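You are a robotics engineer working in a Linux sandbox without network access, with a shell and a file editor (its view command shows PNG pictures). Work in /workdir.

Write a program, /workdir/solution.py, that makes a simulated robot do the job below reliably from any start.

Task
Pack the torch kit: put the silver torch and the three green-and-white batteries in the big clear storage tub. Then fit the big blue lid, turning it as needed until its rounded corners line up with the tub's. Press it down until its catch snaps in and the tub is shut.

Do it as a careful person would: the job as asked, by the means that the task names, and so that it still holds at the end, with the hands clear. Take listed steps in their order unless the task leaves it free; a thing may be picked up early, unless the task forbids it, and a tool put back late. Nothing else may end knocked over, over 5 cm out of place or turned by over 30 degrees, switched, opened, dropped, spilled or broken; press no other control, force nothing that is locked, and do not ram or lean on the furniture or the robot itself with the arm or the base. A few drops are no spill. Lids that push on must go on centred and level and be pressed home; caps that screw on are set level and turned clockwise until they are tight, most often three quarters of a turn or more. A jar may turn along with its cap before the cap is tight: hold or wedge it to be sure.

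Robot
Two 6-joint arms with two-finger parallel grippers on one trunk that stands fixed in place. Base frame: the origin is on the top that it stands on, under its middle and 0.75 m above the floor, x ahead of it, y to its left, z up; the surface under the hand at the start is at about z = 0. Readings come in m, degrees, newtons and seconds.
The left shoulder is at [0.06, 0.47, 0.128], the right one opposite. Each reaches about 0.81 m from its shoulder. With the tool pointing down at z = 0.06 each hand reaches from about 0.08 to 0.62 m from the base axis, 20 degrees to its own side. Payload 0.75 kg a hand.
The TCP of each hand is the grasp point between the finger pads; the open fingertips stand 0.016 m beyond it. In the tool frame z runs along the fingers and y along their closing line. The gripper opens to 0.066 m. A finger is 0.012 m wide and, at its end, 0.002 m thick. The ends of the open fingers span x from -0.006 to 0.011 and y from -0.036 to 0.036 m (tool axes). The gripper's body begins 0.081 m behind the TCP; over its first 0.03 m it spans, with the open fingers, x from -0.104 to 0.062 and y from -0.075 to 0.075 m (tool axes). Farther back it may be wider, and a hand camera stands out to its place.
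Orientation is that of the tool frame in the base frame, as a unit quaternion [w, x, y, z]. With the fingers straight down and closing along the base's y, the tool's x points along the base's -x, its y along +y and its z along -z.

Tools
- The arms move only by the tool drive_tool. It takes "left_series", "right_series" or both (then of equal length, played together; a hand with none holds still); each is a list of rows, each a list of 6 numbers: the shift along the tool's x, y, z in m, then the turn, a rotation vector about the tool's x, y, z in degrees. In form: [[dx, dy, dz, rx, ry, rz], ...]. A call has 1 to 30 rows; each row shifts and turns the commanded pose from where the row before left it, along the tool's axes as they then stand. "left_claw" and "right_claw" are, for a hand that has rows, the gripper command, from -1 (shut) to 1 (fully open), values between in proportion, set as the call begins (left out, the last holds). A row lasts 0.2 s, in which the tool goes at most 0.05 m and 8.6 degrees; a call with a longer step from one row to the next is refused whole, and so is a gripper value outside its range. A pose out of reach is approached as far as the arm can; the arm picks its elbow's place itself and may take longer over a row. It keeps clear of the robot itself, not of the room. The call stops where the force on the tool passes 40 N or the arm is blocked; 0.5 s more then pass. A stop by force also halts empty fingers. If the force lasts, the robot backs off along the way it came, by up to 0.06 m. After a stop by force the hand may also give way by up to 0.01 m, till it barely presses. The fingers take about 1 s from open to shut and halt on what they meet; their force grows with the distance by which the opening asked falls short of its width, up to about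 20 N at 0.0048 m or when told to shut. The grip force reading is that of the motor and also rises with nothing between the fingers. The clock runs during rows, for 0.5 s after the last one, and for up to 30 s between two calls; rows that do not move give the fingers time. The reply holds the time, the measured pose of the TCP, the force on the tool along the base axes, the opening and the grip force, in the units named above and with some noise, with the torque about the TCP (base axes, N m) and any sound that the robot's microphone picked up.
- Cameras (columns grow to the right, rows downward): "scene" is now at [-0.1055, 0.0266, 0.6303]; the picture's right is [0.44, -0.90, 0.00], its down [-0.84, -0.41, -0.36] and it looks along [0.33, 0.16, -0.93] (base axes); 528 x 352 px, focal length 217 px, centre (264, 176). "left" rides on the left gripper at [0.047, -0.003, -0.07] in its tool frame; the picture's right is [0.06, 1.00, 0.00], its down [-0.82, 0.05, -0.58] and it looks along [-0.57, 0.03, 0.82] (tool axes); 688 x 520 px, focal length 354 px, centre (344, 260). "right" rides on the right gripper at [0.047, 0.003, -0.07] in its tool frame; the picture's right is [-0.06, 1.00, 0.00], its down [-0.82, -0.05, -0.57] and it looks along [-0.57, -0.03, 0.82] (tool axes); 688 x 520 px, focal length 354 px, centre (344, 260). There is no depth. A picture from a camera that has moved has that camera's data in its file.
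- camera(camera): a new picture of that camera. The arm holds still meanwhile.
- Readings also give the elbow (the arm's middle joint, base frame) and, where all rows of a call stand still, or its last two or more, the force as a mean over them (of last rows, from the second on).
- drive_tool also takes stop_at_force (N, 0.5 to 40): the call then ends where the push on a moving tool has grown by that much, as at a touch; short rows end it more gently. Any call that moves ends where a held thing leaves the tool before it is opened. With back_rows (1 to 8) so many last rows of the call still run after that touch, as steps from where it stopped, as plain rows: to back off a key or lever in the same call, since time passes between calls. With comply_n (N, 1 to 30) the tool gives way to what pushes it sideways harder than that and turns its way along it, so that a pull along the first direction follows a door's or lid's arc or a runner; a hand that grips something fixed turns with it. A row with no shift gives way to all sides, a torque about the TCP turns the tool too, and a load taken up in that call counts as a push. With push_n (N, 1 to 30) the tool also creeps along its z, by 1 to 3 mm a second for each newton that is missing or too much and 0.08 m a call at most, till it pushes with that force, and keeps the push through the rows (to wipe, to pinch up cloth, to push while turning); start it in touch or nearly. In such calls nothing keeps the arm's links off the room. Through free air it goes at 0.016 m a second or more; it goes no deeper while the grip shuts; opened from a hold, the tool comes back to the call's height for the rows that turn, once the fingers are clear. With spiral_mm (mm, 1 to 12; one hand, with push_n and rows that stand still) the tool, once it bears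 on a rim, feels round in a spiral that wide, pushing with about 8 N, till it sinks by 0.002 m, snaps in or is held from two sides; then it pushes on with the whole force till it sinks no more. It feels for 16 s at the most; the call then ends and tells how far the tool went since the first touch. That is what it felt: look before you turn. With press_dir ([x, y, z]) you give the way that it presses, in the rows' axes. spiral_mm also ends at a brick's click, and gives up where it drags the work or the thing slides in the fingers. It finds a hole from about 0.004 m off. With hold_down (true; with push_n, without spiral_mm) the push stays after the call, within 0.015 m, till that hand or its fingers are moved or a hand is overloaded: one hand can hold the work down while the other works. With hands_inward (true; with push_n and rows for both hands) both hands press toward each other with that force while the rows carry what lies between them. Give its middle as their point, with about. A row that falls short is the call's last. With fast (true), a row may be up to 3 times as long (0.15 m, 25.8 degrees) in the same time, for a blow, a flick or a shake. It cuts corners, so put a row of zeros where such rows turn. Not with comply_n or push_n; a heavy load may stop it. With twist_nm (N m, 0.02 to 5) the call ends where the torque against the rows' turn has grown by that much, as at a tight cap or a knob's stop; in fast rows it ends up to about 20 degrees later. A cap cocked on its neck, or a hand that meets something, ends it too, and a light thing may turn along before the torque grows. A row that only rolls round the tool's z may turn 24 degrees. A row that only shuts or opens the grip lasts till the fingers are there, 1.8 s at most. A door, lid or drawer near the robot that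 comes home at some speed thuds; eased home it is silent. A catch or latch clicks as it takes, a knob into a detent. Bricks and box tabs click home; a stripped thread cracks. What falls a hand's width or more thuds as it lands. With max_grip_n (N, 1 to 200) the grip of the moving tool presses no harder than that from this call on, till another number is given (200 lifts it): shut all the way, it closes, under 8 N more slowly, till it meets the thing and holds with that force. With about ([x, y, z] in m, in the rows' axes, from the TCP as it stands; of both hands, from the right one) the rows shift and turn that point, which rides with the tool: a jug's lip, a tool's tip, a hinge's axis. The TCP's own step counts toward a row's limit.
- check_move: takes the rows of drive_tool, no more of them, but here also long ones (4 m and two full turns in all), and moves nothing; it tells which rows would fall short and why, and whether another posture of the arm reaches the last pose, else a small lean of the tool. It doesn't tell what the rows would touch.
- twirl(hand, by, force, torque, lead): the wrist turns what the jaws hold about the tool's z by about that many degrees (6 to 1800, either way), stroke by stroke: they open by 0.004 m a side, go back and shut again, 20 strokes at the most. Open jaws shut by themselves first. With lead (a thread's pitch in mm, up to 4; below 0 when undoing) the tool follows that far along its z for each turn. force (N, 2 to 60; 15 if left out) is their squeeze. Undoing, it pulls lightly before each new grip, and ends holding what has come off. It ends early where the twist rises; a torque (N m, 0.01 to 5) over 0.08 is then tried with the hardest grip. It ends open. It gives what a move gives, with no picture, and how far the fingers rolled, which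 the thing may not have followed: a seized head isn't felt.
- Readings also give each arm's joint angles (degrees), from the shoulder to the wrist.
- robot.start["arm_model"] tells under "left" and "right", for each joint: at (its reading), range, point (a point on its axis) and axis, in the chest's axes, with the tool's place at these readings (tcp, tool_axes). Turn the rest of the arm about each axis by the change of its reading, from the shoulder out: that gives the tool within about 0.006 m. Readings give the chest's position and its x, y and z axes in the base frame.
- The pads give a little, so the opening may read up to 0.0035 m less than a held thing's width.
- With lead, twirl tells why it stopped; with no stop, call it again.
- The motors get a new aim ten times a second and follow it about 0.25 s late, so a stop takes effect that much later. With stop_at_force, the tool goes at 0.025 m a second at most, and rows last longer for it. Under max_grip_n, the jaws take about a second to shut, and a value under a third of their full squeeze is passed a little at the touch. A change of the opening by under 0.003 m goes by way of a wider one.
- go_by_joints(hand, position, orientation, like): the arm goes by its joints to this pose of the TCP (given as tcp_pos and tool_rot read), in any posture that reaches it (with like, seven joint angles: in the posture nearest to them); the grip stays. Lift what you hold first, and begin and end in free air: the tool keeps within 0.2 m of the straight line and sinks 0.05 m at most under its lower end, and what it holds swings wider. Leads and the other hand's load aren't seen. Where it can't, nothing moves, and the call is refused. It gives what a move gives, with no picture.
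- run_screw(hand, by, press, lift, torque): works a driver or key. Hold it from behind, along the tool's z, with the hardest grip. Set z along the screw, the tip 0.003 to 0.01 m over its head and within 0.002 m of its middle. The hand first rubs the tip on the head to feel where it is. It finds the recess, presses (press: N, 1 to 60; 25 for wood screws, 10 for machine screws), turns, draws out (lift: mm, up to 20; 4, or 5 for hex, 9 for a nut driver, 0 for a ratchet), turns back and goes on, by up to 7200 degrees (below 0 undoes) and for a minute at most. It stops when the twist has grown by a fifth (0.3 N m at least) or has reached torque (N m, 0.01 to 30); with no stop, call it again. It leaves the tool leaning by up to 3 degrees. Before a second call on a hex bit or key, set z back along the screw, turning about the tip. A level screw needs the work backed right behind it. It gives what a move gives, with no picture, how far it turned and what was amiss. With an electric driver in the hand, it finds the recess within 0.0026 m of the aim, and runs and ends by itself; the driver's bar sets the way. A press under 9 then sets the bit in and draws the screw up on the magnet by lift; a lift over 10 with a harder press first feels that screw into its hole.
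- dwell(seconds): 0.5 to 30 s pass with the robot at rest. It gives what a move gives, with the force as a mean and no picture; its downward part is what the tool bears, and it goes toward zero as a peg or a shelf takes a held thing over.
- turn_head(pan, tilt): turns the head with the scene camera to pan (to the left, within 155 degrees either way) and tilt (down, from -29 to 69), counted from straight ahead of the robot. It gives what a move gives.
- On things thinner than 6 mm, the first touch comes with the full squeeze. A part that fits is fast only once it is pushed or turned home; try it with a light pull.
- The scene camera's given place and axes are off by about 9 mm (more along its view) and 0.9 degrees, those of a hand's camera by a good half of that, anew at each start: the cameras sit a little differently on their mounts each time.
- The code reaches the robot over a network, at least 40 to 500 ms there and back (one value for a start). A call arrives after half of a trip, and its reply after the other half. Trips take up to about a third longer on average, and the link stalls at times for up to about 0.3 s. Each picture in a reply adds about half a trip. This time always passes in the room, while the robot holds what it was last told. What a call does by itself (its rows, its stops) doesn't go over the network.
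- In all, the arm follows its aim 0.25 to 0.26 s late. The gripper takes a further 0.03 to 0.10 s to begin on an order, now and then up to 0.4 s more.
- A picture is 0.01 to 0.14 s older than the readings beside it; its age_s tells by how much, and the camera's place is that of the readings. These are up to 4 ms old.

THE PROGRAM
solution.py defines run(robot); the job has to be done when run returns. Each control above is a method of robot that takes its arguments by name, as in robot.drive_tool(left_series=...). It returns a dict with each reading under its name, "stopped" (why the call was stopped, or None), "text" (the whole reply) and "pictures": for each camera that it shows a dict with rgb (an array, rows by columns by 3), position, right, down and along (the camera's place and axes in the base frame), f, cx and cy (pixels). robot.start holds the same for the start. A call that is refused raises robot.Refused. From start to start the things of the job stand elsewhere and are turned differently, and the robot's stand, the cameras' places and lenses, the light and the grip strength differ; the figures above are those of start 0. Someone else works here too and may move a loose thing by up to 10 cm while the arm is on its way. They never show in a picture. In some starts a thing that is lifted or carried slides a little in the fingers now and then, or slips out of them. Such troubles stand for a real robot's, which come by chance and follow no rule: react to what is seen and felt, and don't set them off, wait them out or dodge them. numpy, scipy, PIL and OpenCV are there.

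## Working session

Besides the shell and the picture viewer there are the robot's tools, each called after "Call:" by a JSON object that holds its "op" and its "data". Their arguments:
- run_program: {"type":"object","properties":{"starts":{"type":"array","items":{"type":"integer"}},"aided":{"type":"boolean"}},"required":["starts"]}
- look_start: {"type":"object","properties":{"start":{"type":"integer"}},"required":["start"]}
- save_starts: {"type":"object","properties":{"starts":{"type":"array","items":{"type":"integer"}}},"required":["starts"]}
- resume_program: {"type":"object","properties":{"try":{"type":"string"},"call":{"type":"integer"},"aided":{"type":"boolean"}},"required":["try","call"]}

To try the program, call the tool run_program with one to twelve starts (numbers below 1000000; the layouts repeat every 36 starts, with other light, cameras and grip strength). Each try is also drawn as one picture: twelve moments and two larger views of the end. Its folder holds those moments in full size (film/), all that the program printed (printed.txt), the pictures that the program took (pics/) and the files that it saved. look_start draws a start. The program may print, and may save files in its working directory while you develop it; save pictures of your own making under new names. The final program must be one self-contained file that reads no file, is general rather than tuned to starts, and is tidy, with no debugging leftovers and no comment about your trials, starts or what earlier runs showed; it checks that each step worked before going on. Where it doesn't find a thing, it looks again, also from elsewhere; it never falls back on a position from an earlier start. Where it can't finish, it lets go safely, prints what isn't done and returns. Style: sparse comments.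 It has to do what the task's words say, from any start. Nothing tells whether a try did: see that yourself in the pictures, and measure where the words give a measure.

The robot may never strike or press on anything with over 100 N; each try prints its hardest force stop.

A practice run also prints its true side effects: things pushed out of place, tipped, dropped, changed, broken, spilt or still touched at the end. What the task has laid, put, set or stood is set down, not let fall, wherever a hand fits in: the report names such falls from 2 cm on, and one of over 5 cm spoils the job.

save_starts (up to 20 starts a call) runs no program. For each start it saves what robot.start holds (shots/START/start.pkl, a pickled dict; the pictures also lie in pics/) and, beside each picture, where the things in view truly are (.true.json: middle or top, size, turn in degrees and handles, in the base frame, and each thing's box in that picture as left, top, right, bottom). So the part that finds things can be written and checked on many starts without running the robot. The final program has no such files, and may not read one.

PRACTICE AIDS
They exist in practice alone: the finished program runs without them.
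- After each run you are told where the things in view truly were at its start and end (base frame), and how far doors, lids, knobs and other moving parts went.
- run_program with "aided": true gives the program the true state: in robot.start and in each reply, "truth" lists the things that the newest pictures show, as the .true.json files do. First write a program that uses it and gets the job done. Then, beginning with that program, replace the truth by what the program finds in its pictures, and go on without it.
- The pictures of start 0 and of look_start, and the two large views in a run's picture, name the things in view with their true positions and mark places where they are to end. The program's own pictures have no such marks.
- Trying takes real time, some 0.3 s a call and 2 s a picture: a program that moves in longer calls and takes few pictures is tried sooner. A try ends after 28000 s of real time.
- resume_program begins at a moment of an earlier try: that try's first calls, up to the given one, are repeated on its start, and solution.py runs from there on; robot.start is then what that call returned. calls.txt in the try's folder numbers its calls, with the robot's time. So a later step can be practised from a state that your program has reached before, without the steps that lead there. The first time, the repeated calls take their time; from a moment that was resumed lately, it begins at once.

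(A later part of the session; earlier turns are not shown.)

```bash
cd /workdir; cat src/e_plan.py dev/dbg.py; cat mk.sh
```

```text
# ---------------------------------------------------------------- grips and places

LID_CARRY = 0.165


@dataclass
class Style:
    """A kind of grip. Its offsets are along the thing, and its twists turn the jaws from straight across it."""
    width: float
    opening: float
    offsets: tuple
    rolls: tuple
    twists: tuple = (0,)
    cost: float = 0.0


STYLES = {TORCH: [Style(0.0294, 0.054, (-0.015, -0.028), range(-35, 36, 7))],
          BATTERY: [Style(0.014, 0.032, (0, -0.009, 0.009, -0.018, 0.018), range(-24, 25, 6)),
                    Style(0.05, OPEN, (0,), (0,), (90,), 0.6),
                    Style(0.014, 0.032, (-0.013, 0.013, -0.018, 0.018), range(-24, 25, 8), (-25, 25), 1.5),
                    Style(0.014, 0.036, (-0.013, 0.013, -0.018, 0.018), range(-24, 25, 8), (-40, 40), 2.0)]}
BY_ONE_END = [Style(0.014, 0.032, (-0.015, 0.015), (0,))]


@dataclass
class Grip:
    station: Station
    thing: Thing
    load: Thing
    width: float
    opening: float

    def __post_init__(self):
        self.seen = replace(self.thing)

    def following(self, thing):
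        """The same grip on the thing where it is now seen, and how far that moves the hand."""
        twist = wrap(yaw_of(thing.r) - yaw_of(self.seen.r), min(thing.kind.period, np.pi))
        p, r = thing.p + turn("z", twist) @ (self.station.p - self.seen.p), turn("z", twist) @ self.station.r
        moved = norm(p - self.station.p) + 0.02 * abs(twist)
        return replace(self, station=replace(self.station, p=p, r=r), thing=thing), moved


def reach_down(r, opening):
    """How far the lowest corner of the fingertips lies below the TCP."""
    return np.abs(r[..., 2, :]) @ [0.006, opening / 2 + 0.002, TIP]


def grazing(r):
    """How flatly the hand's camera looks along the table, from 0 to 1."""
    return ramp(r[..., 2, 0], -0.3, -0.7)


def grips(arm, thing, styles, stroke=0.0):
    """Ways to take a lying torch or battery with the fingertips down on the table. Skewed jaws swing it round."""
    found = []
    for style in styles:
        if any(grip.station.cost < style.cost - 0.5 for grip in found):
            break
        flip, roll, pitch = grid([0, np.pi], rad(style.rolls), rad(np.arange(-56, 57, 7)))
        for twist, offset in product(rad(style.twists), style.offsets):
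            swung = turn("z", wrap(twist, np.pi / 2)) @ thing.r
            held = replace(thing, p=thing.p + 0.75 * offset * (thing.r - swung)[:, 0], r=swung)
            r = attitude(yaw_of(thing.r) + twist + flip, roll, pitch)
            depth = (thing.kind.height - reach_down(r, style.width + 0.007)) / -r[:, 2, 2]
            p = held.p + offset * swung[:, 0] + depth[:, None] * r[..., 2]
            cost = (style.cost + 3.5 * roll ** 2 + 0.7 * pitch ** 2 + 20 * (roll * pitch) ** 2 + grazing(r)
                    + 60 * (abs(offset) - abs(style.offsets[0])))
            for station in arm.stations(p, r, -0.075 * r[..., 2], cost, style.opening, None, [thing], 40, stroke):
                found.append(Grip(station, thing, relative(held, station.p, station.r), style.width, style.opening))
    return found


def places(grip, centre, span, lifts, toward=None, ignore=()):
    """Ways to lay a held torch or battery down within a span of a point, or as near to another arm as may be."""
    arm, load, count = grip.station.arm, grip.load, 12000
    tilt = rad(35) * (load.kind is BATTERY and grip.width < 0.03)
    x, y, yaw, tilt, spin = arm.rng.uniform(-1, 1, (5, count)) * [[span], [span], [np.pi], [tilt], [rad(60)]]
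    tilt[::2] = 0
    r = turn("z", yaw) @ turn("y", tilt) @ turn("x", spin) @ load.r.T
    sag = load.kind.height + load.kind.half_length * np.abs(np.sin(tilt))
    height = np.maximum(sag, reach_down(r, grip.width) + r[:, 2] @ load.p)
    p = centre + np.column_stack([x, y, height]) - r @ load.p
    cost = 2 * (1 + r[:, 2, 2]) + 3 * r[:, 2, 1] ** 2 + 120 * (height - load.kind.height)
    if toward:
        way = (p - toward.linkage.shoulder)[:, :2]
        cost += 3 + 15 * np.maximum(norm(way) - 0.48, 0) + np.sin(yaw - np.arctan2(way[:, 1], way[:, 0])) ** 2
    lift = arm.rng.choice(lifts, count)
    cost += 15 * (max(lifts) - lift)
    lead = lift[:, None] * (UP - arm.rng.uniform(0, 1, (count, 1)) * r[..., 2] * [1, 1, 0])
    return arm.stations(p, r, lead, cost, min(grip.width + 0.012, OPEN), load, [grip.thing, *ignore], keep=60)


def shoves(grip, battery):
    """Ways to push a battery away from the base with the side of a held one: end on, or hooked behind one end."""
    arm, load = grip.station.arm, grip.load
    end, side, skew, veer, overlap, spin, length = grid(
        [-1, 1], [-1, 1], rad([-10, 5, 20, 35, 50, 90]), rad([-10, 0, 14]), [0.016, 0.012, 0.008],
        rad([0, -12, 12, -24, 24]), [0.032, 0.045, 0.065, 0.09])
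    sense, outward, end_on = end * side, yaw_of(battery.r) + np.pi * (end < 0), skew > rad(80)
    pointing, angle = outward + sense * (np.pi - skew), np.pi / 2 + skew - veer
    pushed_end, ahead = battery.p + BATTERY.half_length * heading(outward), heading(outward - sense * angle)
    reach = overlap + BATTERY.half_width * np.where(end_on, -1, np.sin(skew))
    run_up = 0.015 + BATTERY.half_width * np.cos(skew) + overlap * np.maximum(-np.sin(skew), 0)
    middle = (pushed_end + (reach - BATTERY.half_length)[:, None] * heading(pointing)
              - run_up[:, None] * heading(pointing + sense * np.pi / 2))
    free_end = yaw_of(grip.thing.r) + np.pi * (load.p @ load.r[:, 0] < 0)
    r = turn("z", pointing) @ turn("x", spin) @ turn("z", -free_end) @ grip.station.r
    p = middle - r @ load.p
    p[:, 2] = reach_down(r, grip.width + 0.007)

    # Pushed end on, a battery slides along its axis; pushed from the side, it swings round its far end.
    way = np.linspace(0, np.minimum(length - 0.008, np.where(end_on, overlap / (np.abs(veer) + 0.01), 0.057)), 6)
    far_end = 2 * battery.p - pushed_end + way[..., None] * np.where(end_on[:, None], -heading(outward), 0.15 * ahead)
    points = far_end + np.array([0.005, 0.025, 0.045])[:, None, None, None] * heading(
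        outward - sense * np.where(end_on, 0, way / 0.06))
    to_base = to_spheres(points, [arm.base])
    freedom = to_base[1] + to_base.max(0)
    beside, above = (arm.room.distances(points[:, -1] + z * UP, arm, [battery, grip.thing])[..., [0, 1, 3]].min((0, 2))
                     for z in (0, 0.12))
    cost = (6 * length + 150 * (overlap.max() - overlap) + 6 * spin ** 2 + 5 * ramp(freedom[-1], 0.1, 0.04) ** 2
            + 3 * ramp(beside, 0.03, 0.005) ** 2 + 3 * ramp(above, 0.08, 0.02) ** 2
            + 2 * np.abs(angle - np.where(end_on, np.pi, rad(105))))
    apt = ((to_base.min((0, 1)) > min(to_base[:, 0].min() - 0.004, 0.003)) & (angle > rad(89))
           & (freedom[-1] > freedom[0] + 0.008))
    lead, stroke = 0.05 * UP - 0.04 * heading(pointing), length[:, None] * ahead
    return arm.stations(p[apt], r[apt], lead[apt], cost[apt], grip.width, load, [battery, grip.thing], 90, stroke[apt])


def leeway(arm, lid):
    """The sideways shift after which the lid can rise without brushing the arm's base, the wall or the tub."""
    shifts = np.column_stack(grid(*2 * [np.arange(-0.036, 0.037, 0.003)], 0))
    rim = ring(*LID_RINGS[1], 72) @ lid.r.T + lid.p + shifts[:, None]
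    gaps = np.min([arm.room.distances(rim + z * UP, arm, [lid]).min((1, 2)) for z in (0.02, 0.05, 0.09)], 0)
    return shifts[np.argmax(np.minimum(gaps, 0.016) - 0.08 * norm(shifts))] * (lid.p[2] < 0.02)


def pinches(arm, lid):
    """Ways to take the lid by the middle of a side, leaning as its rim does so that it hangs level."""
    side, flip, pitch = grid(np.arange(4) * np.pi / 2, [-1, 1], rad(np.arange(-35, 36, 7)))
    r = lid.r @ attitude(side - flip * np.pi / 2, flip * rad(12), pitch)
    p = lid.p + LID_RIM * heading(side) @ lid.r.T - 0.014 * r[..., 2]
    p[:, 2] = (lid.p + (LID_RIM * heading(side) + 0.004 * UP) @ lid.r.T)[:, 2] + reach_down(r, -0.004)
    cost = 3 * np.abs(rad(28) - np.abs(pitch)) + 20 * np.maximum(arm.radius(p) - 0.5, 0)
    stations = arm.stations(p, r, 0.05 * UP, cost, 0.035, ignore=[lid], stroke=leeway(arm, lid))
    return [Grip(station, lid, relative(lid, station.p, station.r), 0.017, 0.035) for station in stations]


def over(tub, lid, height):
    """The lid squarely above the tub, turned the least that lines its corners up."""
    quarters = np.round(yaw_of(tub.r.T @ lid.r) / LID.period)
    return Thing(LID, tub.p + height * tub.r[:, 2], tub.r @ turn("z", quarters * LID.period))


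def misfit(tub, lid, height):
    """How far the lid's rim is from its place above the tub: sideways, and up or down."""
    off = relative(lid, over(tub, lid, height).p, over(tub, lid, height).r)
    twist = rotvec(off.r)
    return norm(off.p[:2]) + 0.03 * abs(twist[2]), abs(off.p[2]) + 0.12 * norm(twist[:2])


def seats(grip, tub):
    """Ways to hold the lid on the tub, one for each quarter turn."""
    arm, lid = grip.station.arm, grip.thing
    quarters = turn("z", yaw_of(tub.r) + np.arange(4) * np.pi / 2)
    r = quarters @ grip.load.r.T
    p = tub.p + LID_SEAT * UP - r @ grip.load.p
    cost = 0.4 * np.abs(wrap(yaw_of(quarters) - yaw_of(lid.r))) + 4 * np.maximum(arm.radius(p) - 0.4, 0)
    return arm.stations(p, r, (LID_CARRY - LID_SEAT) * UP, cost, grip.opening, ignore=[lid, tub])


def presses(arm, lid, tub, spot):
    """Ways to press straight down on a spot of the lid with shut fingers."""
    yaw, pitch = grid(rad(np.arange(0, 360, 20)), rad([0, -10, 10, -20, 20]))
    r = attitude(yaw, 0 * yaw, pitch)
    p = spot + TIP * (UP * -r[:, 2, 2:] - r[..., 2] * [1, 1, 0])
    cost = 8 * pitch ** 2 + 3 * arm.radius(spot)
    return arm.stations(p, r, 0.04 * UP, cost, 0.0, ignore=[lid, tub])


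# ---- diagnostics (development only)
import pickle as _pk, time as _tm, functools as _ft
np.set_printoptions(precision=1, suppress=True, linewidth=220)
_G={'truth':{},'t0':_tm.time(),'pics':[],'moved':{}}
def _tr(name): return [t for t in _G.get('last',[]) if t['name']==name and (name!='battery' or t['centre'][1]>-0.5)]
_NM={'torch':'torch','battery':'battery','tub':'clear storage tub','lid':'blue tub lid'}
def _err(th):
    c=_tr(_NM[th.kind.name])
    if not c: return 'no truth'
    t=min(c,key=lambda t:norm(np.array(t['centre'][:2])-th.p[:2]))
    dz=t['centre'][2]-{'tub':.054,'lid':.007,'torch':.004,'battery':0}[th.kind.name]
    return '%s at %s err %s yaw %.1f sc %.2f'%(th.kind.name,(th.p*1e3).round(),(th.p-[*t['centre'][:2],dz])*1e3,np.degrees(wrap(yaw_of(th.r)-rad(t['yaw']),min(th.kind.period,np.pi))),th.score)
_print=print
def _say(*a):
    with open('log.txt','a') as _f: _print('[%4d #%d]'%(_G['link'].readings['time_s'],_G.get('n',0)),*a,file=_f)
def print(*a): _say(*a); _print(*a)
_call=Link.call
def _c(self,control,**kw):
    _G['link']=self; _G['n']=_G.get('n',0)+1
    r=_call(self,control,**kw)
    if r.get('truth'): _G['last']=r['truth']
    if 'heard' in r['text']: _say([l for l in r['text'].split('\n') if 'heard' in l])
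    if r.get('stopped') and ('as much' not in r['stopped'] or _G.get('verbose')): _say('STOP',r['stopped'][:200])
    if control=='camera': _G['pics'].append(dict(n=_G['n'],cam=kw['camera'],data=r['pictures'][kw['camera']],truth=r.get('truth'),errors={e.name:e.error.copy() for e in [_G['job'].head]+[a.eye for a in _G['job'].arms]}))
    return r
Link.call=_c
def _wrap(cls,name,after=None,before=None):
    f=getattr(cls,name)
    def g(self,*a,**k):
        if before: before(self,*a,**k)
        r=f(self,*a,**k)
        if after: after(self,r,*a,**k)
        return r
    setattr(cls,name,g)
def _desc(st): r=st.r; return '%s c%.1f lean %d roll %d'%(st.arm.name+' elbow %d'%np.degrees(st.entry[2]),st.cost,np.degrees(np.arccos(-r[2,2])),np.degrees(np.arcsin(abs(r[2,1]))))
_wrap(Survey,'__init__',lambda s,r,*a:_G.update(job=s))
_wrap(Survey,'get_bearings',lambda s,r:(_say('bearings',_err(s.room.tub),'wall %.3f'%s.room.wall,[(len(c),(c[:,:2].mean(0)*1e3).round()) for c in s.room.clutter],'resid',np.array([norm(t.seen.p-t.landmark.p)*1e3 for t in s.sightings]),[(np.degrees(a.eye.error[:6]),a.eye.error[6:9]*1e3) for a in s.arms]),_ckpt('bearings')))
_wrap(Survey,'find',lambda s,r,k:_say('find',_err(r)))
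_wrap(Survey,'find_kit',lambda s,r:_say('kit',[_err(t) for t in s.loose()]))
_wrap(Survey,'examine',lambda s,r,t,p,*a:_say(' see',p.eye.name[0],_err(t),'el %d'%np.degrees(np.arcsin((p.position-t.p)[2]/norm(p.position-t.p)))),lambda s,t,p,*a:_G.update(z0=p.position[2]))
_wrap(Survey,'check_tub',lambda s,r,*a,**k:r and _say(' tub moved %.1f'%(r*1e3),_err(s.room.tub)))
_wrap(Survey,'take_stock',lambda s,r,*a:_say(' stock hidden',len(r),[_err(t) for t in s.packed()]))
_wrap(Job,'plan_shove',lambda s,r,*a:_say(' shove',r and (_desc(r[0].station),_desc(r[1]),(r[1].p*1e3).round(),(r[1].stroke*1e3).round())))
_wrap(Survey,'locate_lid',lambda s,r:_say('locate',_err(s.room.lid),'tilt %.0f'%np.degrees(np.arccos(s.room.lid.r[2,2])),_tr(_NM['lid'])))
_wrap(Job,'reference',lambda s,r,o,e:_say(' reference',(r.p-s.room.tub.p)*1e3,np.degrees(rotvec(r.r@s.room.tub.r.T)),r.score))
_wrap(Job,'plan_move',lambda s,r,t,*a:r and _say(' grip',_desc(r[0].station),'w',r[0].width,r[0].opening,'place',_desc(r[1]),r[1].p*1e3))
_wrap(Job,'take',lambda s,r,g:_say(' took w %.4f'%g.station.arm.width,'from-plan',(s.taken.station.p-g.station.p)*1e3,_err(g.station.arm.held)))
_wrap(Job,'land',lambda s,r,arm,p,R:_say(' laid pos-plan',(arm.pose[0]-p)*1e3,'lean %d'%np.degrees(np.arccos(-arm.pose[1][2,2])),'F',arm.link.readings[arm.name+'_ft_force']))
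_wrap(Job,'plan_drag',lambda s,r,*a:_say(' drag?',r and (_desc(r.station),r.opening)))
_wrap(Job,'drag',lambda s,r,b,g:_say(' dragged'))
_wrap(Job,'sight_held',lambda s,r,arm,P:len(P)>1 and _say(' held',_err(arm.held),'tilt %.0f'%np.degrees(np.arccos(arm.held.r[2,2])),'true',[t['tilt'] for t in _tr(_NM['lid'])],'w %.4f'%arm.width))
_wrap(Job,'recover',None,lambda s:_say('recover'))
_wrap(Job,'pack',None,lambda s:_ckpt('pack'))
_wrap(Job,'shut',None,lambda s:_ckpt('shut'))
_wrap(Job,'plan_lid',lambda s,r,c:_say(' pinch',_desc(r[0].station),(r[0].station.p-r[0].thing.p)*1e3,'aside',r[0].station.stroke*1e3,'seat',_desc(r[1]),(r[1].p-s.room.tub.p)*1e3))
_mf=misfit
def misfit(tub,lid,h):
    a,b=_tr(_NM['lid']),_tr(_NM['tub']); g=over(tub,lid,0); tw=np.degrees(rotvec(lid.r@g.r.T)); r=_mf(tub,lid,h)
    out='seen %s tw %s sc %d/%d'%((lid.p-g.p)*1e3,tw,lid.score,tub.score)
    if a and b: out+=' TRUE %s yaw %.0f tilt %s'%((np.array(a[0]['centre'])-[*b[0]['centre'][:2],0.007])*1e3,wrap(a[0]['yaw']-b[0]['yaw'],90),a[0]['tilt'])
    _say(' misfit',h,np.array(r)*1e3,out); return r
_wrap(Arm,'press',lambda s,r,f:_say(' press',f,s.pose[0]*1e3,s.link.readings[s.name+'_ft_force']))
def _ckpt(tag):
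    j=_G['job']; tubs=list(dict.fromkeys(e.landmark for e in j.sightings)); d=lambda t:t and (t.kind.name,t.p,t.r,t.score)
    _G.setdefault('ckpt',[]).append(dict(tag=tag,n=_G['n'],errors={e.name:e.error.copy() for e in [j.head]+[a.eye for a in j.arms]},tub=d(j.room.tub),lid=d(j.room.lid),things=[d(t) for t in j.room.things],clutter=j.room.clutter,wall=j.room.wall,aims=[a.aim for a in j.arms],facing=j.facing,tubs=[d(t) for t in tubs],sightings=[(e.picture.n,d(e.seen),e.seen.information,tubs.index(e.landmark)) for e in j.sightings]))
    _G.setdefault('cal',{}).update({e.picture.n:dict(cam=e.picture.eye.name,data=e.picture.data) for e in j.sightings})
_wrap(Picture,'__init__',lambda s,r,e,d:s.__dict__.update(n=len(_G.setdefault('made',[])),data=d) or _G['made'].append(0))
_ag=agreement
def agreement(p,t):
    r=_ag(p,t); _say(' agreement %.2f'%r); return r
_G['plays']=[]
_play=Arm.play
def _p(self,aims,opening=None,**o):
    rec=dict(n=_G.get('n',0)+1,arm=self.name,aims=np.array(aims),before=self.read,aim=self.aim,o=o,opening=opening,err=self.eye.error.copy()); _G['plays'].append(rec)
    try: return _play(self,aims,opening,**o)
    finally: rec.update(after=self.read,F=self.link.readings[self.name+'_ft_force'],w=self.width,t=self.link.readings['time_s'],stopped=self.link.readings['stopped'])
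Arm.play=_p
_drive=Arm.drive
def _d(self,path,**o):
    try: return _drive(self,path,**o)
    except Trouble as t:
        r=_G['plays'][-1]; _say('drive trouble',t,'aim',np.degrees(r['aims'][-1]),'read',np.degrees(r['after']),'rows',len(r['aims'])-1,'pos',self.pose[0]*1e3); raise
Arm.drive=_d
_rec=Job.recover
def _r(self):
    _G['setbacks']=_G.get('setbacks',0)+1
    if _G['setbacks']>_G.get('most',10): raise SystemExit('too many setbacks')
    return _rec(self)
Job.recover=_r
def _resume(robot,run,n):
    import types,glob
    C=_pk.load(open(glob.glob('/workdir/runs/%s/ckpt.pkl'%run)[0],'rb')); now=robot.start
    job=Job(types.SimpleNamespace(start=C['start'])); job.link.robot=robot; _G['start']=C['start']; _G['n']=n
    c=[c for c in C['ckpt'] if c['n']<=n][-1]
    if 'time_s' in now: job.link.readings=now
    else: job.link.call('dwell',seconds=0.5)
    _G['link']=job.link
    mk=lambda d:d and Thing({k.name:k for k in (TUB,LID,TORCH,BATTERY)}[d[0]],*d[1:])
    for e in [job.head]+[a.eye for a in job.arms]: e.error=c['errors'][e.name]
    for a,aim in zip(job.arms,c['aims']): a.margin=0.02; a.aim=aim if c['n']==n else a.read
    r=job.room; r.tub,r.lid,r.things,r.clutter,r.wall=mk(c['tub']),mk(c['lid']),[mk(t) for t in c['things']],c['clutter'],c['wall']
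    tubs=[mk(t) for t in c.get('tubs',[])]; eyes={e.name:e for e in [job.head]+[a.eye for a in job.arms]}
    for i,seen,info,k in c.get('sightings',[]):
        pic=Picture(eyes[C['cal'][i]['cam']],C['cal'][i]['data']); t=mk(seen); t.information=info; job.sightings.append(Sighting(pic,t,tubs[k]))
    return job
_run=run
def run(robot):
    _G['start']=robot.start
    try: RESUME(robot) if 'RESUME' in globals() else _run(robot)
    except SystemExit as e: print(e)
    finally:
        import resource; _say('end','rss %d MB cpu %d s'%(resource.getrusage(0).ru_maxrss/1024,resource.getrusage(0).ru_utime))
        _pk.dump(dict(pics=_G['pics'],plays=_G['plays'],start=_G['start']),open('dbg.pkl','wb'))
        _pk.dump(dict(ckpt=_G.get('ckpt'),start=_G['start'],cal=_G.get('cal')),open('ckpt.pkl','wb'))
#!/bin/bash
cd /workdir; cat src/*.py > solution.py
if [ "$1" != final ]; then cat dev/dbg.py >> solution.py; if [ -n "$1" ]; then cat $1 >> solution.py; fi; fi
python -c "import solution" && wc -l solution.py
```

```bash
cd /workdir; sed -n 1,340p src/f_job.py
```

```text
# ---------------------------------------------------------------- the job

KIT = Counter({TORCH: 1, BATTERY: 3})
CRAMPED = 0.14


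class Survey:
    """Finds the things and keeps track of them."""

    def __init__(self, robot):
        self.link, self.room, self.rng = Link(robot), Room(), np.random.default_rng(1)
        self.arms = self.room.arms = [Arm(name, self.link, self.room, self.rng) for name in ("left", "right")]
        self.head, self.facing = Eye("scene", robot.start), None
        self.sightings, self.landmarks, self.rejected = [], {}, []

    def overview(self, y):
        pan = round(np.degrees(np.arctan2(y, 0.55)) / 5) * 5
        if self.facing is None or abs(pan - self.facing) > 5:
            self.link.call("turn_head", pan=float(pan), tilt=62.0)
            self.facing = pan
        return self.link.picture(self.head)

    def use(self, arm):
        for other in self.arms:
            if other is not arm:
                other.rest()
        return arm

    def closest(self, point):
        return min(self.arms, key=lambda arm: arm.radius(point))

    def other(self, arm):
        return self.arms[arm is self.arms[0]]

    def tour(self, by_hand=True):
        """Pictures of the table with the middle and reach of what each covers: by the head, then by the hands."""
        self.use(None)
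        for y in (0.3, -0.25, 0.0):
            yield self.overview(y), np.array([0.17, y, 0]), np.array([0.25, 0.36, 0])
        for y, x in product((0.3, 0.45, 0.15, 0.58, 0.0, -0.2, -0.4), (0.3, 0.14, 0.0)) if by_hand else ():
            target = np.array([min(x, self.room.wall - 0.1), y, 0])
            with attempt("A view was left out"):
                yield self.use(self.closest(target)).view(target, (0.25, 0.36), (0, 40)), target, 0.16

    def find(self, kind):
        """The tub or the lid, anywhere on the table."""
        for picture, middle, reach in self.tour():
            for rough in search(picture, kind, middle - reach, middle + reach)[:1]:
                thing = fit(rough, [picture], 0.02, rad(5), upright=True)
                if thing.score > 60:
                    return thing
        raise Trouble(f"the {kind.name} was not found")

    def map_table(self):
        pictures = [self.overview(y) for y in (-0.25, 0.3)]
        self.room.wall = wall_in(pictures) or self.room.wall
        self.room.clutter = [spheres for picture in pictures for spheres in clutter_in(picture, self.room.wall)]

    def get_bearings(self):
        """Keeps high over the unknown table until the arms are calibrated and the things are found."""
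        room = self.room
        room.wall, room.level = max((arm.spheres() @ [1, 0, 0, 1]).max() for arm in self.arms), 0.23
        room.tub = self.find(TUB)
        self.map_table()
        room.level = TUB_TOP
        self.learn(self.overview(room.tub.p[1]))
        for arm in self.arms:
            self.calibrate(self.use(arm))
        self.use(None)
        self.check_tub([self.overview(room.tub.p[1])])
        room.lid = self.find(LID)
        self.map_table()
        room.level = 0.0

    def calibrate(self, arm):
        """Views the tub from many postures, to learn where a hand and its camera truly are."""
        postures, weights = [], np.array([1.5, 2.5, 1.5, 1, 1, 0.8])
        for slant in np.minimum(np.arange(20, 150, 8), 52):
            q, clear = arm.viewpoints(self.room.tub.p + 0.05 * UP, (0.27, 0.42), (0, slant), [self.room.tub])
            if not len(q):
                continue
            novelty = cdist(q * weights, postures * weights).min(1).clip(0, 1.6) if postures else 0
            postures.append(q[np.argmax(novelty - 1.5 * norm((q - arm.q) * JOINT_SCALE) + ramp(clear, 0, 0.06))])
            with attempt("A view was left out"):
                arm.go(postures[-1])
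                if self.learn(arm.look()) >= 7:
                    arm.margin = 0.02
                    return
        raise Trouble(f"the views of the {arm.name} camera do not agree")

    def learn(self, picture):
        """Adds a view of the tub to the calibration. Tells how many views of that camera agree with it."""
        seen = sight_tub(picture, self.room.tub, self.rng)
        if picture.eye is not self.head and norm(seen.p - self.room.tub.p) > 0.006:
            overview = self.overview(self.room.tub.p[1])
            if self.check_tub([overview], 0.006):
                self.learn(overview)
        self.sightings.append(Sighting(picture, seen, self.room.tub))
        calibrate(self.sightings)
        own = [each for each in self.sightings if each.picture.eye is picture.eye]
        for each in own:
            each.seen = max(each.seen, fit(each.landmark, [each.picture], 0.02, rad(5)), key=lambda seen: seen.score)
        calibrate(self.sightings)
        return sum(each.sound and norm(each.seen.p - each.landmark.p) < 0.004 for each in own)

    def check_tub(self, pictures, least=0.0, covered=False):
        """Brings the tub and its contents up to date if it has moved by more than a little; tells by how much."""
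        old, new = self.room.tub, sight(self.room.tub, pictures)
        if new.score < 60:
            if covered:
                return 0.0
            raise Trouble("the tub is not seen where it was")
        twist = wrap(yaw_of(new.r) - yaw_of(old.r), TUB.period)
        moved = norm(new.p - old.p) + 0.08 * abs(twist)
        if moved <= least:
            return 0.0
        for thing in self.packed():
            thing.p, thing.r = new.p + turn("z", twist) @ (thing.p - old.p), turn("z", twist) @ thing.r
        self.room.tub = Thing(TUB, new.p * [1, 1, 0], turn("z", yaw_of(old.r) + twist), new.score)
        return moved

    def in_tub(self, thing):
        return girth(*((thing.p - self.room.tub.p) @ self.room.tub.r)[:2]) < 0.097

    def packed(self, kind=None):
        return [thing for thing in self.room.things if self.in_tub(thing) and kind in (None, thing.kind)]

    def missing(self):
        return KIT - Counter(thing.kind for thing in self.packed())

    def loose(self):
        return [thing for thing in self.room.things if not self.in_tub(thing) and thing.kind in self.missing()]

    def strays(self, picture, middle, reach):
        """The torches and batteries that a picture shows on the table and that are not known yet."""
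        known = self.room.things + self.rejected * (picture.eye is self.head)
        return [thing for kind in KIT for thing in spot(picture, kind, middle, reach)
                if thing.p[0] < self.room.wall - 0.025 and abs(thing.p[1]) < UNSURVEYED and not self.in_tub(thing)
                and all(norm(thing.p - other.p) > 0.8 * kind.half_length for other in known if other.kind is kind)]

    def unfound(self):
        return self.missing() - Counter(thing.kind for thing in self.loose())

    def find_kit(self):
        for view in self.tour():
            for thing in sorted(self.strays(*view), key=lambda thing: -thing.score):
                if thing.kind in self.unfound():
                    self.room.things.append(thing)
            if not self.unfound():
                return
        if not self.loose():
            raise Trouble("a part of the kit was not found")

    def examine(self, thing, picture):
        """Updates a thing from a close picture, or forgets it. Views that differ a little refine the calibration."""
        others = [other for other in self.room.things if other is not thing and other.kind is thing.kind]
        found = [seen for seen in spot(picture, thing.kind, thing.p, 0.12)
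                 if all(norm(seen.p - other.p) > min(0.02, norm(seen.p - thing.p)) for other in others)
                 and not self.in_tub(seen)]
        if not found:
            self.room.forget(thing)
            self.rejected.append(thing)
            raise Trouble(f"no {thing.kind.name} where one was expected")
        seen = max(found, key=lambda seen: seen.score - 3 * norm(seen.p - thing.p))
        same = thing in self.landmarks and norm(seen.p - thing.p) < 0.028 \
            and abs(wrap(yaw_of(seen.r) - yaw_of(thing.r), np.pi)) < rad(12)
        if not same:
            self.landmarks[thing] = lying(seen)
        # A flat view tells little about the distance.
        ray = (seen.p - picture.position) / norm(seen.p - picture.position)
        across = np.cross(ray, UP) / norm(ray[:2])
        upward, trust = np.cross(across, ray), ramp(-ray[2], 0.5, 0.8)
        seen.information = np.pad(np.outer(across, across) + trust ** 2 * np.outer(upward, upward),
                                  (0, 3)) / (0.1 * thing.kind.half_width) ** 2
        self.sightings.append(Sighting(picture, seen, self.landmarks[thing]))
        if same:
            calibrate(self.sightings)
        seen, away = self.sightings[-1].seen, np.cross(UP, across)
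        ray = seen.p - picture.position
        hit = picture.position + ray * (thing.kind.height - picture.position[2]) / ray[2]
        thing.p = hit + (1 - trust) * ((self.landmarks[thing].p - hit) @ away) * away
        thing.r, thing.score = turn("z", yaw_of(seen.r)), seen.score

    def take_stock(self, picture):
        """Updates the tub's contents from a picture. Gives those laid there that it does not show."""
        hidden = []
        for kind, count in KIT.items():
            laid = self.packed(kind)
            found = spot(picture, SEEN_IN_TUB[kind], self.room.tub.p, 0.09, TUB_FLOOR)
            for seen in [replace(seen, kind=kind) for seen in found if self.in_tub(seen)][:count]:
                match = min(laid, key=lambda thing: norm(thing.p - seen.p), default=None)
                laid = [thing for thing in laid if thing is not match]
                if not match or norm(match.p - seen.p) > 0.35 * kind.half_length:
                    self.room.forget(match)
                    self.room.put(seen)
            hidden += laid
        return hidden

    def look_into_tub(self):
        """Gives the things laid in the tub that none of several views shows."""
        arm, least = self.use(self.closest(self.room.tub.p)), None
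        for slants in ((0, 20), (15, 30), (0, 30)):
            elsewhere = None if least is None else arm.q + self.rng.normal(0, 0.8, 6)
            picture = arm.view(self.room.tub.p, (0.3, 0.38), slants, [self.room.tub, *self.packed()], elsewhere)
            self.check_tub([picture], 0.005)
            hidden = self.take_stock(picture)
            least = hidden if least is None else min(hidden, least, key=len)
            if not hidden and not self.missing():
                break
        return least

    def locate_lid(self):
        """Finds the lid however it lies: on the table, on the tub or leaning against it."""
        self.use(None)
        overview, guesses = self.overview(self.room.lid.p[1]), []
        for lift in (0.0, 0.05, LID_SEAT):
            guesses += search(overview, LID, np.array([0, -0.6]), np.array([0.4, 0.6]), 2, lift, 0.6)[:1]
        if not guesses:
            raise Trouble("the lid was not found")
        lid = self.room.lid = tumbled(guesses, [overview], self.rng)
        arm = self.closest(lid.p)
        arm.grip(0.01, 1)
        with self.room.expecting([[(*lid.p, 0.16)]]):
            picture = arm.view(lid.p, (0.36, 0.45), (0, 45), [lid])
        lid = tumbled([lid, *guesses], [overview, picture], self.rng)
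        self.room.lid = lying(lid) if lid.p[2] < 0.012 else lid
        self.check_tub([overview, picture], 0.008, covered=True)


class Job(Survey):
    def __init__(self, robot):
        super().__init__(robot)
        self.tries, self.taken = Counter(), None
        self.checked = self.lid_handled = self.closed = False

    # ---- handling

    def close_on(self, grip, opening):
        """Goes down until the fingertips touch, narrows the jaws, touches again and closes them."""
        station, arm = grip.station, grip.station.arm
        arm.lower(*station.above(0.02))
        arm.settle(*station.above(0.018), 0.004)
        arm.lower(*station.above(0.005), 0.003)
        for width in (min(grip.width + 0.007, OPEN), opening):
            if arm.touch(station.p, station.r) > 0.008:
                raise Trouble("the fingers came down on something")
            if grip.load.kind is BATTERY and norm((arm.pose[0] - station.p)[:2]) > 0.008:
                raise Trouble("the fingers did not get to the battery")
            arm.grip(width)

    def take(self, grip):
        station, arm = grip.station, grip.station.arm
        self.close_on(grip, 0.0)
        if not -0.005 < arm.width - grip.width < 0.004:
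            raise Trouble(f"the fingers missed the {grip.load.kind.name}")
        arm.load = grip.load
        self.room.forget(grip.thing)
        self.taken = replace(grip, station=replace(station, p=arm.pose[0] + station.stroke, r=arm.pose[1]))
        if station.stroke.any():
            arm.slide(self.taken.station.p + 0.004 * UP, station.r, 0.004)
        arm.slide(self.taken.station.above(0.05)[0], station.r, 0.007)

    def land(self, arm, p, r):
        """Lowers the load until it touches. The torch may hang lower than it was taken."""
        if arm.lower(p + 0.006 * UP, r) > (0.03 if arm.load.kind is TORCH else 0.014):
            raise Trouble("something is in the way")
        arm.touch(p, r)
        if arm.width < EMPTY:
            raise Trouble(f"the {arm.load.kind.name} has left the fingers")

    def let_go(self, arm):
        laid = arm.held
        arm.grip(min(arm.width + (0.016 if laid.kind is LID else 0.012), OPEN), 4)
        arm.load = None
        self.room.put(laid)

    def put_back(self, arm):
        p, r = self.taken.station.p, self.taken.station.r
        if arm.load.kind is LID:
            arm.rise(arm.pose[0][2] + max(LID_CARRY - arm.held.p[2], 0))
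            arm.load = self.taken.load
            arm.carry(absolute(arm.load, p + 0.12 * UP, r))
        else:
            arm.rise(0.2)
            arm.go(arm.linkage.inverse(p + 0.06 * UP, r))
        arm.lower(p + 0.006 * UP, r)
        arm.touch(p, r)
        self.let_go(arm)
        arm.slide(arm.pose[0] + 0.04 * UP, r)

    def recover(self):
        """Empties the hands and takes them up."""
        self.link.call("dwell", seconds=1.0)
        for arm in self.arms:
            if arm.load and arm.width < EMPTY:
                fallen, arm.load = lying(arm.held), None
                if fallen.kind is LID or not self.in_tub(fallen):
                    self.room.put(fallen)
            if arm.load:
                self.put_back(arm)
            elif arm.pose[0][2] < 0.13:
                arm.grip(min(arm.width + 0.012, OPEN), 4)
            arm.rise(0.17)

    def insist(self, step, done, tries):
        upset = False
        for _ in range(tries):
            with attempt("Setback"):
                if upset:
                    self.recover()
                upset = True
                step()
                upset = False
                if done():
                    return True
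        return False

    # ---- packing

    def destination(self, grip):
        """A place in the tub, or else one on the table from which the other arm can go on."""
        room, arm, thing = self.room, grip.station.arm, grip.thing
        floor = room.tub.p + TUB_FLOOR * UP
        span, lifts = (0.014, (0.2, 0.17, 0.135)) if thing.kind is TORCH else (0.066, (0.145, 0.13))
        found = places(grip, floor, span, lifts)[:1]
        if not found and thing.kind is TORCH:
            found = places(grip, floor, span, lifts, ignore=self.packed())[:1]
        heir = self.closest(room.tub.p)
        if not (found and found[0].cost < 3.5) and heir is not arm and heir.radius(thing.p) > 0.58:
            between = np.array([0.17, room.tub.p[1] + 0.14 * np.sign(thing.p[1] - room.tub.p[1]), 0])
            found += [place for place in places(grip, between, 0.08, [0.07], heir)
                      if not self.in_tub(place) and heir.radius(place.p) < 0.57][:1]
        return min(found, key=lambda place: place.cost, default=None)

    def clearing(self, grip):
        """A place on the table where a hand can take a battery at any lean."""
        arm = grip.station.arm
        x, y = grid(np.arange(0.1, 0.3, 0.02), np.arange(0.2, 0.4, 0.02) * np.sign(arm.linkage.shoulder[1]))
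```

```bash
cd /workdir; sed -n 341,660p src/f_job.py
```

```text
        spots = np.column_stack([x, y, 0 * x])
        space = self.room.distances(spots + 0.05 * UP, arm, [grip.thing]).min(1)
        return next(iter(places(grip, spots[space.argmax()], 0.01, [0.07])), None)

    def plan_move(self, thing, destination):
        """The grip on a thing and the place for it that are the easiest together, if there are any."""
        options = [grip for arm in self.arms for grip in grips(arm, thing, STYLES[thing.kind])]
        best, least, tried = None, np.inf, {arm: set() for arm in self.arms}
        for grip in sorted(options, key=lambda grip: grip.station.cost):
            station, arm = grip.station, grip.station.arm
            key = grip.width, *np.round(grip.load.r[:, 0], 1)
            if least < station.cost + 1:
                break
            if len(tried[arm]) < (5 if best else 20) and key not in tried[arm] and arm.reaches(station, grip.opening):
                tried[arm].add(key)
                place = destination(grip)
                if place and station.cost + place.cost < least:
                    best, least = (grip, place), station.cost + place.cost
        return best

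    def plan_drag(self, battery):
        arm = self.closest(battery.p)
        outward = (battery.p - arm.linkage.shoulder) * [1, 1, 0] / arm.radius(battery.p)
        for veer in rad([0, -35, 35]):
            options = grips(arm, battery, STYLES[BATTERY], 0.035 * turn("z", veer) @ outward)
            for grip in sorted(options, key=lambda grip: grip.station.cost)[:10]:
                if arm.reaches(grip.station, grip.opening):
                    return grip
        return None

    def plan_shove(self, battery, helpers):
        """A grip on one end of another battery and a shove with it, if there are any."""
        arm, holds = self.closest(battery.p), {}
        for helper in helpers:
            for grip in sorted(grips(arm, helper, BY_ONE_END), key=lambda grip: grip.station.cost):
                holds.setdefault((*np.round(np.abs(grip.load.p), 3), grip.load.p[0] > 0), grip)
        options = [(grip, shove) for grip in holds.values() if grip.load.p[2] > 0.006
                   for shove in shoves(grip, battery)[:3]]
        for grip, shove in sorted(options, key=lambda pair: pair[0].station.cost + pair[1].cost)[:12]:
            if arm.reaches(shove, grip.width) and arm.reaches(grip.station, grip.opening):
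                return grip, shove
        return None

    def inspect(self, thing, station=None):
        """Looks closely at a thing: with the nearest hand, or from near a station with the hand that goes there."""
        arm = self.use(station.arm if station else self.closest(thing.p))
        arm.grip(OPEN, 1)
        distances = (0.28, 0.36) if thing.kind is TORCH else (0.14, 0.24) if station else (0.17, 0.28)
        self.examine(thing, arm.view(thing.p, distances, (0, 40), [thing], station and station.entry))
        return arm

    def approach(self, grip):
        """Goes to the entry of a grip and corrects it by what the hand sees from there."""
        arm, thing = self.use(grip.station.arm), grip.thing
        arm.grip(grip.opening, 3)
        arm.go(grip.station.entry)
        picture = arm.look()
        if thing.kind is BATTERY:
            self.examine(thing, picture)
        elif agreement(picture, thing) < 0.3:
            raise Trouble("the torch is not under the hand")
        grip, moved = grip.following(thing)
        if moved > 0.009:
            raise Trouble(f"the {thing.kind.name} is not under the hand")
        return grip

    def shove(self, battery, grip, shove):
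        """Pushes a battery out with another one from where the robot lets no finger go."""
        self.inspect(grip.thing)
        self.inspect(battery, shove)
        plan = self.plan_shove(battery, [grip.thing])
        if not plan:
            raise Trouble("no way to push the battery out")
        (grip, shove), arm = plan, shove.arm
        self.take(self.approach(grip))
        arm.go(shove.entry)
        arm.lower(*shove.above(0.02))
        arm.settle(*shove.above(0.015), 0.003)
        self.land(arm, shove.p, shove.r)
        p = np.array([*shove.p[:2], arm.pose[0][2] + 0.001])
        arm.settle(p, shove.r, 0.002)
        battery.p = battery.p + 0.6 * shove.stroke
        arm.slide(p + shove.stroke, shove.r, 0.003)
        arm.slide(p + shove.stroke + 0.7 * shove.lead, shove.r)
        self.put_back(arm)

    def drag(self, battery, grip):
        """Draws a battery out along the table with a light pinch that would not bear it."""
        self.inspect(battery, grip.station)
        grip = self.plan_drag(battery)
        if not grip:
            raise Trouble("no way to draw the battery out")
        self.close_on(self.approach(grip), grip.width - 0.002)
        arm, stroke = grip.station.arm, grip.station.stroke
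        battery.p = battery.p + stroke
        arm.slide(arm.pose[0] + stroke + 0.001 * UP, arm.pose[1], 0.004)
        arm.grip(min(grip.width + 0.012, OPEN), 4)
        arm.slide(arm.pose[0] + 0.05 * UP, arm.pose[1])

    def extricate(self, battery):
        """Works on a battery that lies by an arm's base, if it is hard to take there. Tells whether it did."""
        grip, tries = self.plan_drag(battery), self.tries
        if grip and grip.station.cost + tries[battery, "take"] < 2.8:
            tries[battery, "take"] += 1
            return False
        helpers = [thing for thing in self.loose() if thing.kind is BATTERY and thing is not battery]
        plan = self.plan_shove(battery, helpers)
        costs = {"shove": plan[1].cost if plan else np.inf, "drag": grip.station.cost if grip else np.inf,
                 "clear": 9 + 20 * tries[battery, "clear"] if helpers else np.inf, "take": 25}
        way = min(costs, key=lambda way: costs[way] + 1.5 * tries[battery, way])
        tries[battery, way] += 1
        if way == "shove":
            self.shove(battery, *plan)
        elif way == "drag":
            self.drag(battery, grip)
        elif way == "clear":
            helper = max(helpers, key=lambda thing: self.closest(thing.p).radius(thing.p))
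            self.move(helper, self.inspect(helper), self.clearing)
        return way != "take"

    def move(self, thing, seen_by, destination):
        plan = self.plan_move(thing, destination)
        if plan and plan[0].station.arm is not seen_by:
            self.inspect(thing, plan[0].station)
            plan = self.plan_move(thing, destination)
        if not plan:
            raise Trouble(f"no way to move the {thing.kind.name}")
        self.take(self.approach(plan[0]))
        plan[1].arm.rise(0.23 if thing.kind is TORCH else 0.17)
        self.lay(*plan, destination)

    def lay(self, grip, place, destination):
        arm = place.arm
        for _ in range(4):
            arm.go(place.entry)
            if self.check_tub([arm.look(), self.overview(self.room.tub.p[1])], 0.005):
                place = destination(grip)
                if not place:
                    raise Trouble(f"no place for the {grip.thing.kind.name}")
                continue
            for height in (0.08, 0.035):
                if height < place.lead[2] and arm.lower(*place.above(height)) > 0.02:
                    raise Trouble("something is in the way")
            self.land(arm, place.p, place.r)
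            self.let_go(arm)
            arm.slide(place.p + place.lead, place.r, 0.01)
            return
        raise Trouble("the tub does not stay in place")

    def stow(self, thing):
        self.landmarks.clear()
        arm = self.inspect(thing)
        if thing.kind is TORCH or arm.radius(thing.p) > CRAMPED or not self.extricate(thing):
            self.move(thing, arm, self.destination)

    def pack(self):
        """One step of the packing. The battery that lies most in the open is kept till last, to push others with."""
        order = sorted(self.loose(), key=lambda thing: (thing.kind is BATTERY, self.closest(thing.p).radius(thing.p)))
        if order:
            thing = min(order, key=lambda thing: self.tries[thing] // 4 + 2 * (thing is order[-1]))
            self.tries[thing] += 1
            self.stow(thing)
        elif self.missing():
            if self.tries:
                self.look_into_tub()
            if self.missing():
                self.find_kit()
        else:
            for thing in self.look_into_tub():
                if any(stray.kind is thing.kind for view in self.tour(False) for stray in self.strays(*view)):
                    self.room.forget(thing)
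            self.checked = not self.missing()

    # ---- the lid

    def plan_lid(self, candidates):
        """A pinch on the lid and a way to hold it on the tub, with a free way between them."""
        options = [(grip, seat) for grip in candidates for seat in seats(grip, self.room.tub)]
        for grip, seat in sorted(options, key=lambda pair: pair[0].station.cost + pair[1].cost)[:12]:
            ends = [replace(end, p=end.p * [1, 1, 0] + LID_CARRY * UP)
                    for end in (grip.thing, absolute(grip.load, seat.p, seat.r))]
            if seat.arm.level_route(grip.load, *ends, [grip.thing]) \
                    and (seat.arm.load or seat.arm.reaches(grip.station, grip.opening)):
                return grip, seat
        raise Trouble("no way to bring the lid onto the tub")

    def watch(self, arm, expected=()):
        """Puts a hand where its camera sees the tub from the side, clear of what will come there."""
        room = self.room
        arm.grip(0.01, 1)
        with room.expecting(expected):
            for slants in ((48, 62), (30, 50)):
                with attempt("A view was left out"):
                    return arm.view(room.tub.p + 0.08 * UP, (0.33, 0.43), slants, [room.tub, room.lid])
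        raise Trouble("no view of the tub")

    def reference(self, observer, expected):
        """The tub as the hand that looks on sees it, errors of its camera included."""
        picture = self.watch(observer, expected)
        self.check_tub([picture, self.overview(self.room.tub.p[1])], 0.005, covered=True)
        return fit(self.room.tub, [picture], 0.005, rad(1), (6, 4, 3, 2, 2))

    def pinch(self, grip):
        room, arm = self.room, grip.station.arm
        arm.grip(grip.opening, 3)
        arm.go(grip.station.entry)
        room.lid = sight(room.lid, [arm.look(), self.overview(room.lid.p[1])], room.lid.p[2] < 0.005)
        grip, moved = grip.following(room.lid)
        if room.lid.score < 50 or moved > 0.013:
            raise Trouble("the lid is not under the hand")
        self.take(grip)
        self.link.snaps = 0

    def sight_held(self, arm, pictures):
        """Brings up to date how the lid hangs in the hand."""
        lid = sight(arm.held, pictures, upright=False)
        if lid.score < 45 * len(pictures):
            lid = tumbled([lid, arm.held], pictures, self.rng)
        if lid.score < 30:
            raise Trouble("the lid is not seen in the hand")
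        arm.load = relative(lid, *arm.pose)

    def steer(self, arm, tub, height, tolerance):
        """Brings the lid to a height above the tub as the other hand sees both. Fails if the tub has moved."""
        for _ in range(6):
            arm.settle(*arm.holding(over(tub, arm.held, height)), tolerance / 2)
            picture = self.other(arm).look()
            self.sight_held(arm, [picture])
            if height > 0.125 and self.check_tub([picture, self.overview(tub.p[1])], 0.009, covered=True):
                return False
            aside, askew = misfit(tub, arm.held, height)
            if aside < tolerance and askew < tolerance + 0.002:
                break
        return True

    def seat(self, arm, tub):
        """Lowers the lid until its groove takes the tub's rim, aiming a little differently each time."""
        for aside in (0.0, 0.0015, 0.0015, 0.002):
            aim = replace(tub, p=tub.p + aside * heading(self.rng.uniform(0, 2 * np.pi)))
            self.steer(arm, aim, 0.113, 0.0013)
            arm.settle(*arm.holding(over(aim, arm.held, 0.108)), 0.001)
            self.land(arm, *arm.holding(over(aim, arm.held, LID_SEAT)))
            if sight(arm.held, [self.other(arm).look()], upright=False).p[2] - tub.p[2] < LID_SEAT + 0.003:
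                break
        self.let_go(arm)
        arm.slide(arm.pose[0] + 0.05 * UP, arm.pose[1], 0.008)

    def fit_lid(self):
        grip, seat = self.plan_lid([grip for arm in self.arms for grip in pinches(arm, self.room.lid)])
        arm, observer = seat.arm, self.other(seat.arm)
        arm.rest()
        tub = self.reference(observer, [arm.spheres(q) for q in (seat.entry, grip.station.entry)])
        self.pinch(grip)
        for _ in range(4):
            arm.slide(arm.pose[0] + (LID_CARRY - arm.held.p[2]) * UP, arm.pose[1], 0.008)
            self.sight_held(arm, [arm.look(), self.overview(arm.held.p[1])])
            arm.carry(over(self.room.tub, absolute(grip.load, seat.p, seat.r), LID_CARRY))
            if self.steer(arm, tub, LID_CARRY, 0.02) and self.steer(arm, tub, 0.13, 0.004):
                self.seat(arm, tub)
                self.room.lid = sight(self.room.lid, [observer.look()], upright=False)
                return
            grip, seat = self.plan_lid([replace(grip, thing=arm.held, load=arm.load)])
            tub = self.reference(observer, [arm.spheres(seat.entry)])
        raise Trouble("the tub does not stay in place")

    def press_lid(self):
        room = self.room
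        middle = room.lid.p + LID_PANEL * UP
        stations = [station for arm in self.arms for station in presses(arm, room.lid, room.tub, middle)]
        if not stations:
            raise Trouble("no way to press on the lid")
        station = min(stations, key=lambda station: station.cost)
        arm = self.use(station.arm)
        arm.grip(0.002, 3)
        arm.go(station.entry)
        arm.lower(*station.above(0.006))
        arm.touch(station.p, station.r)
        for force in (22, 32):
            arm.press(force)
            if self.link.snaps:
                break
        arm.slide(*station.above(0.05), 0.008)
        room.lid = sight(room.lid, [self.watch(arm)], upright=False)

    def shut(self):
        room = self.room
        if self.lid_handled:
            self.locate_lid()
        self.lid_handled = True
        if not self.link.snaps or misfit(room.tub, room.lid, LID_SEAT)[0] > 0.03:
            self.fit_lid()
        if misfit(room.tub, room.lid, LID_SEAT)[0] < 0.012 or self.link.snaps:
            self.press_lid()
            self.closed = self.link.snaps > 0 and misfit(room.tub, room.lid, LID_SEAT)[1] < 0.007


def run(robot):
    job = Job(robot)
    if job.insist(job.get_bearings, lambda: True, 2) and job.insist(job.pack, lambda: job.checked, 30):
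        job.link.snaps = 0
        job.insist(job.shut, lambda: job.closed, 8)
    with attempt("Could not let go"):
        job.recover()
    with attempt("Could not park the arms"):
        job.use(None)
    for kind, count in (job.missing() if job.room.tub else KIT).items():
        print(f"Not done: {count} x {kind.name} not in the tub")
    print("The tub is shut." if job.closed else "Not done: the tub is not shut")
```

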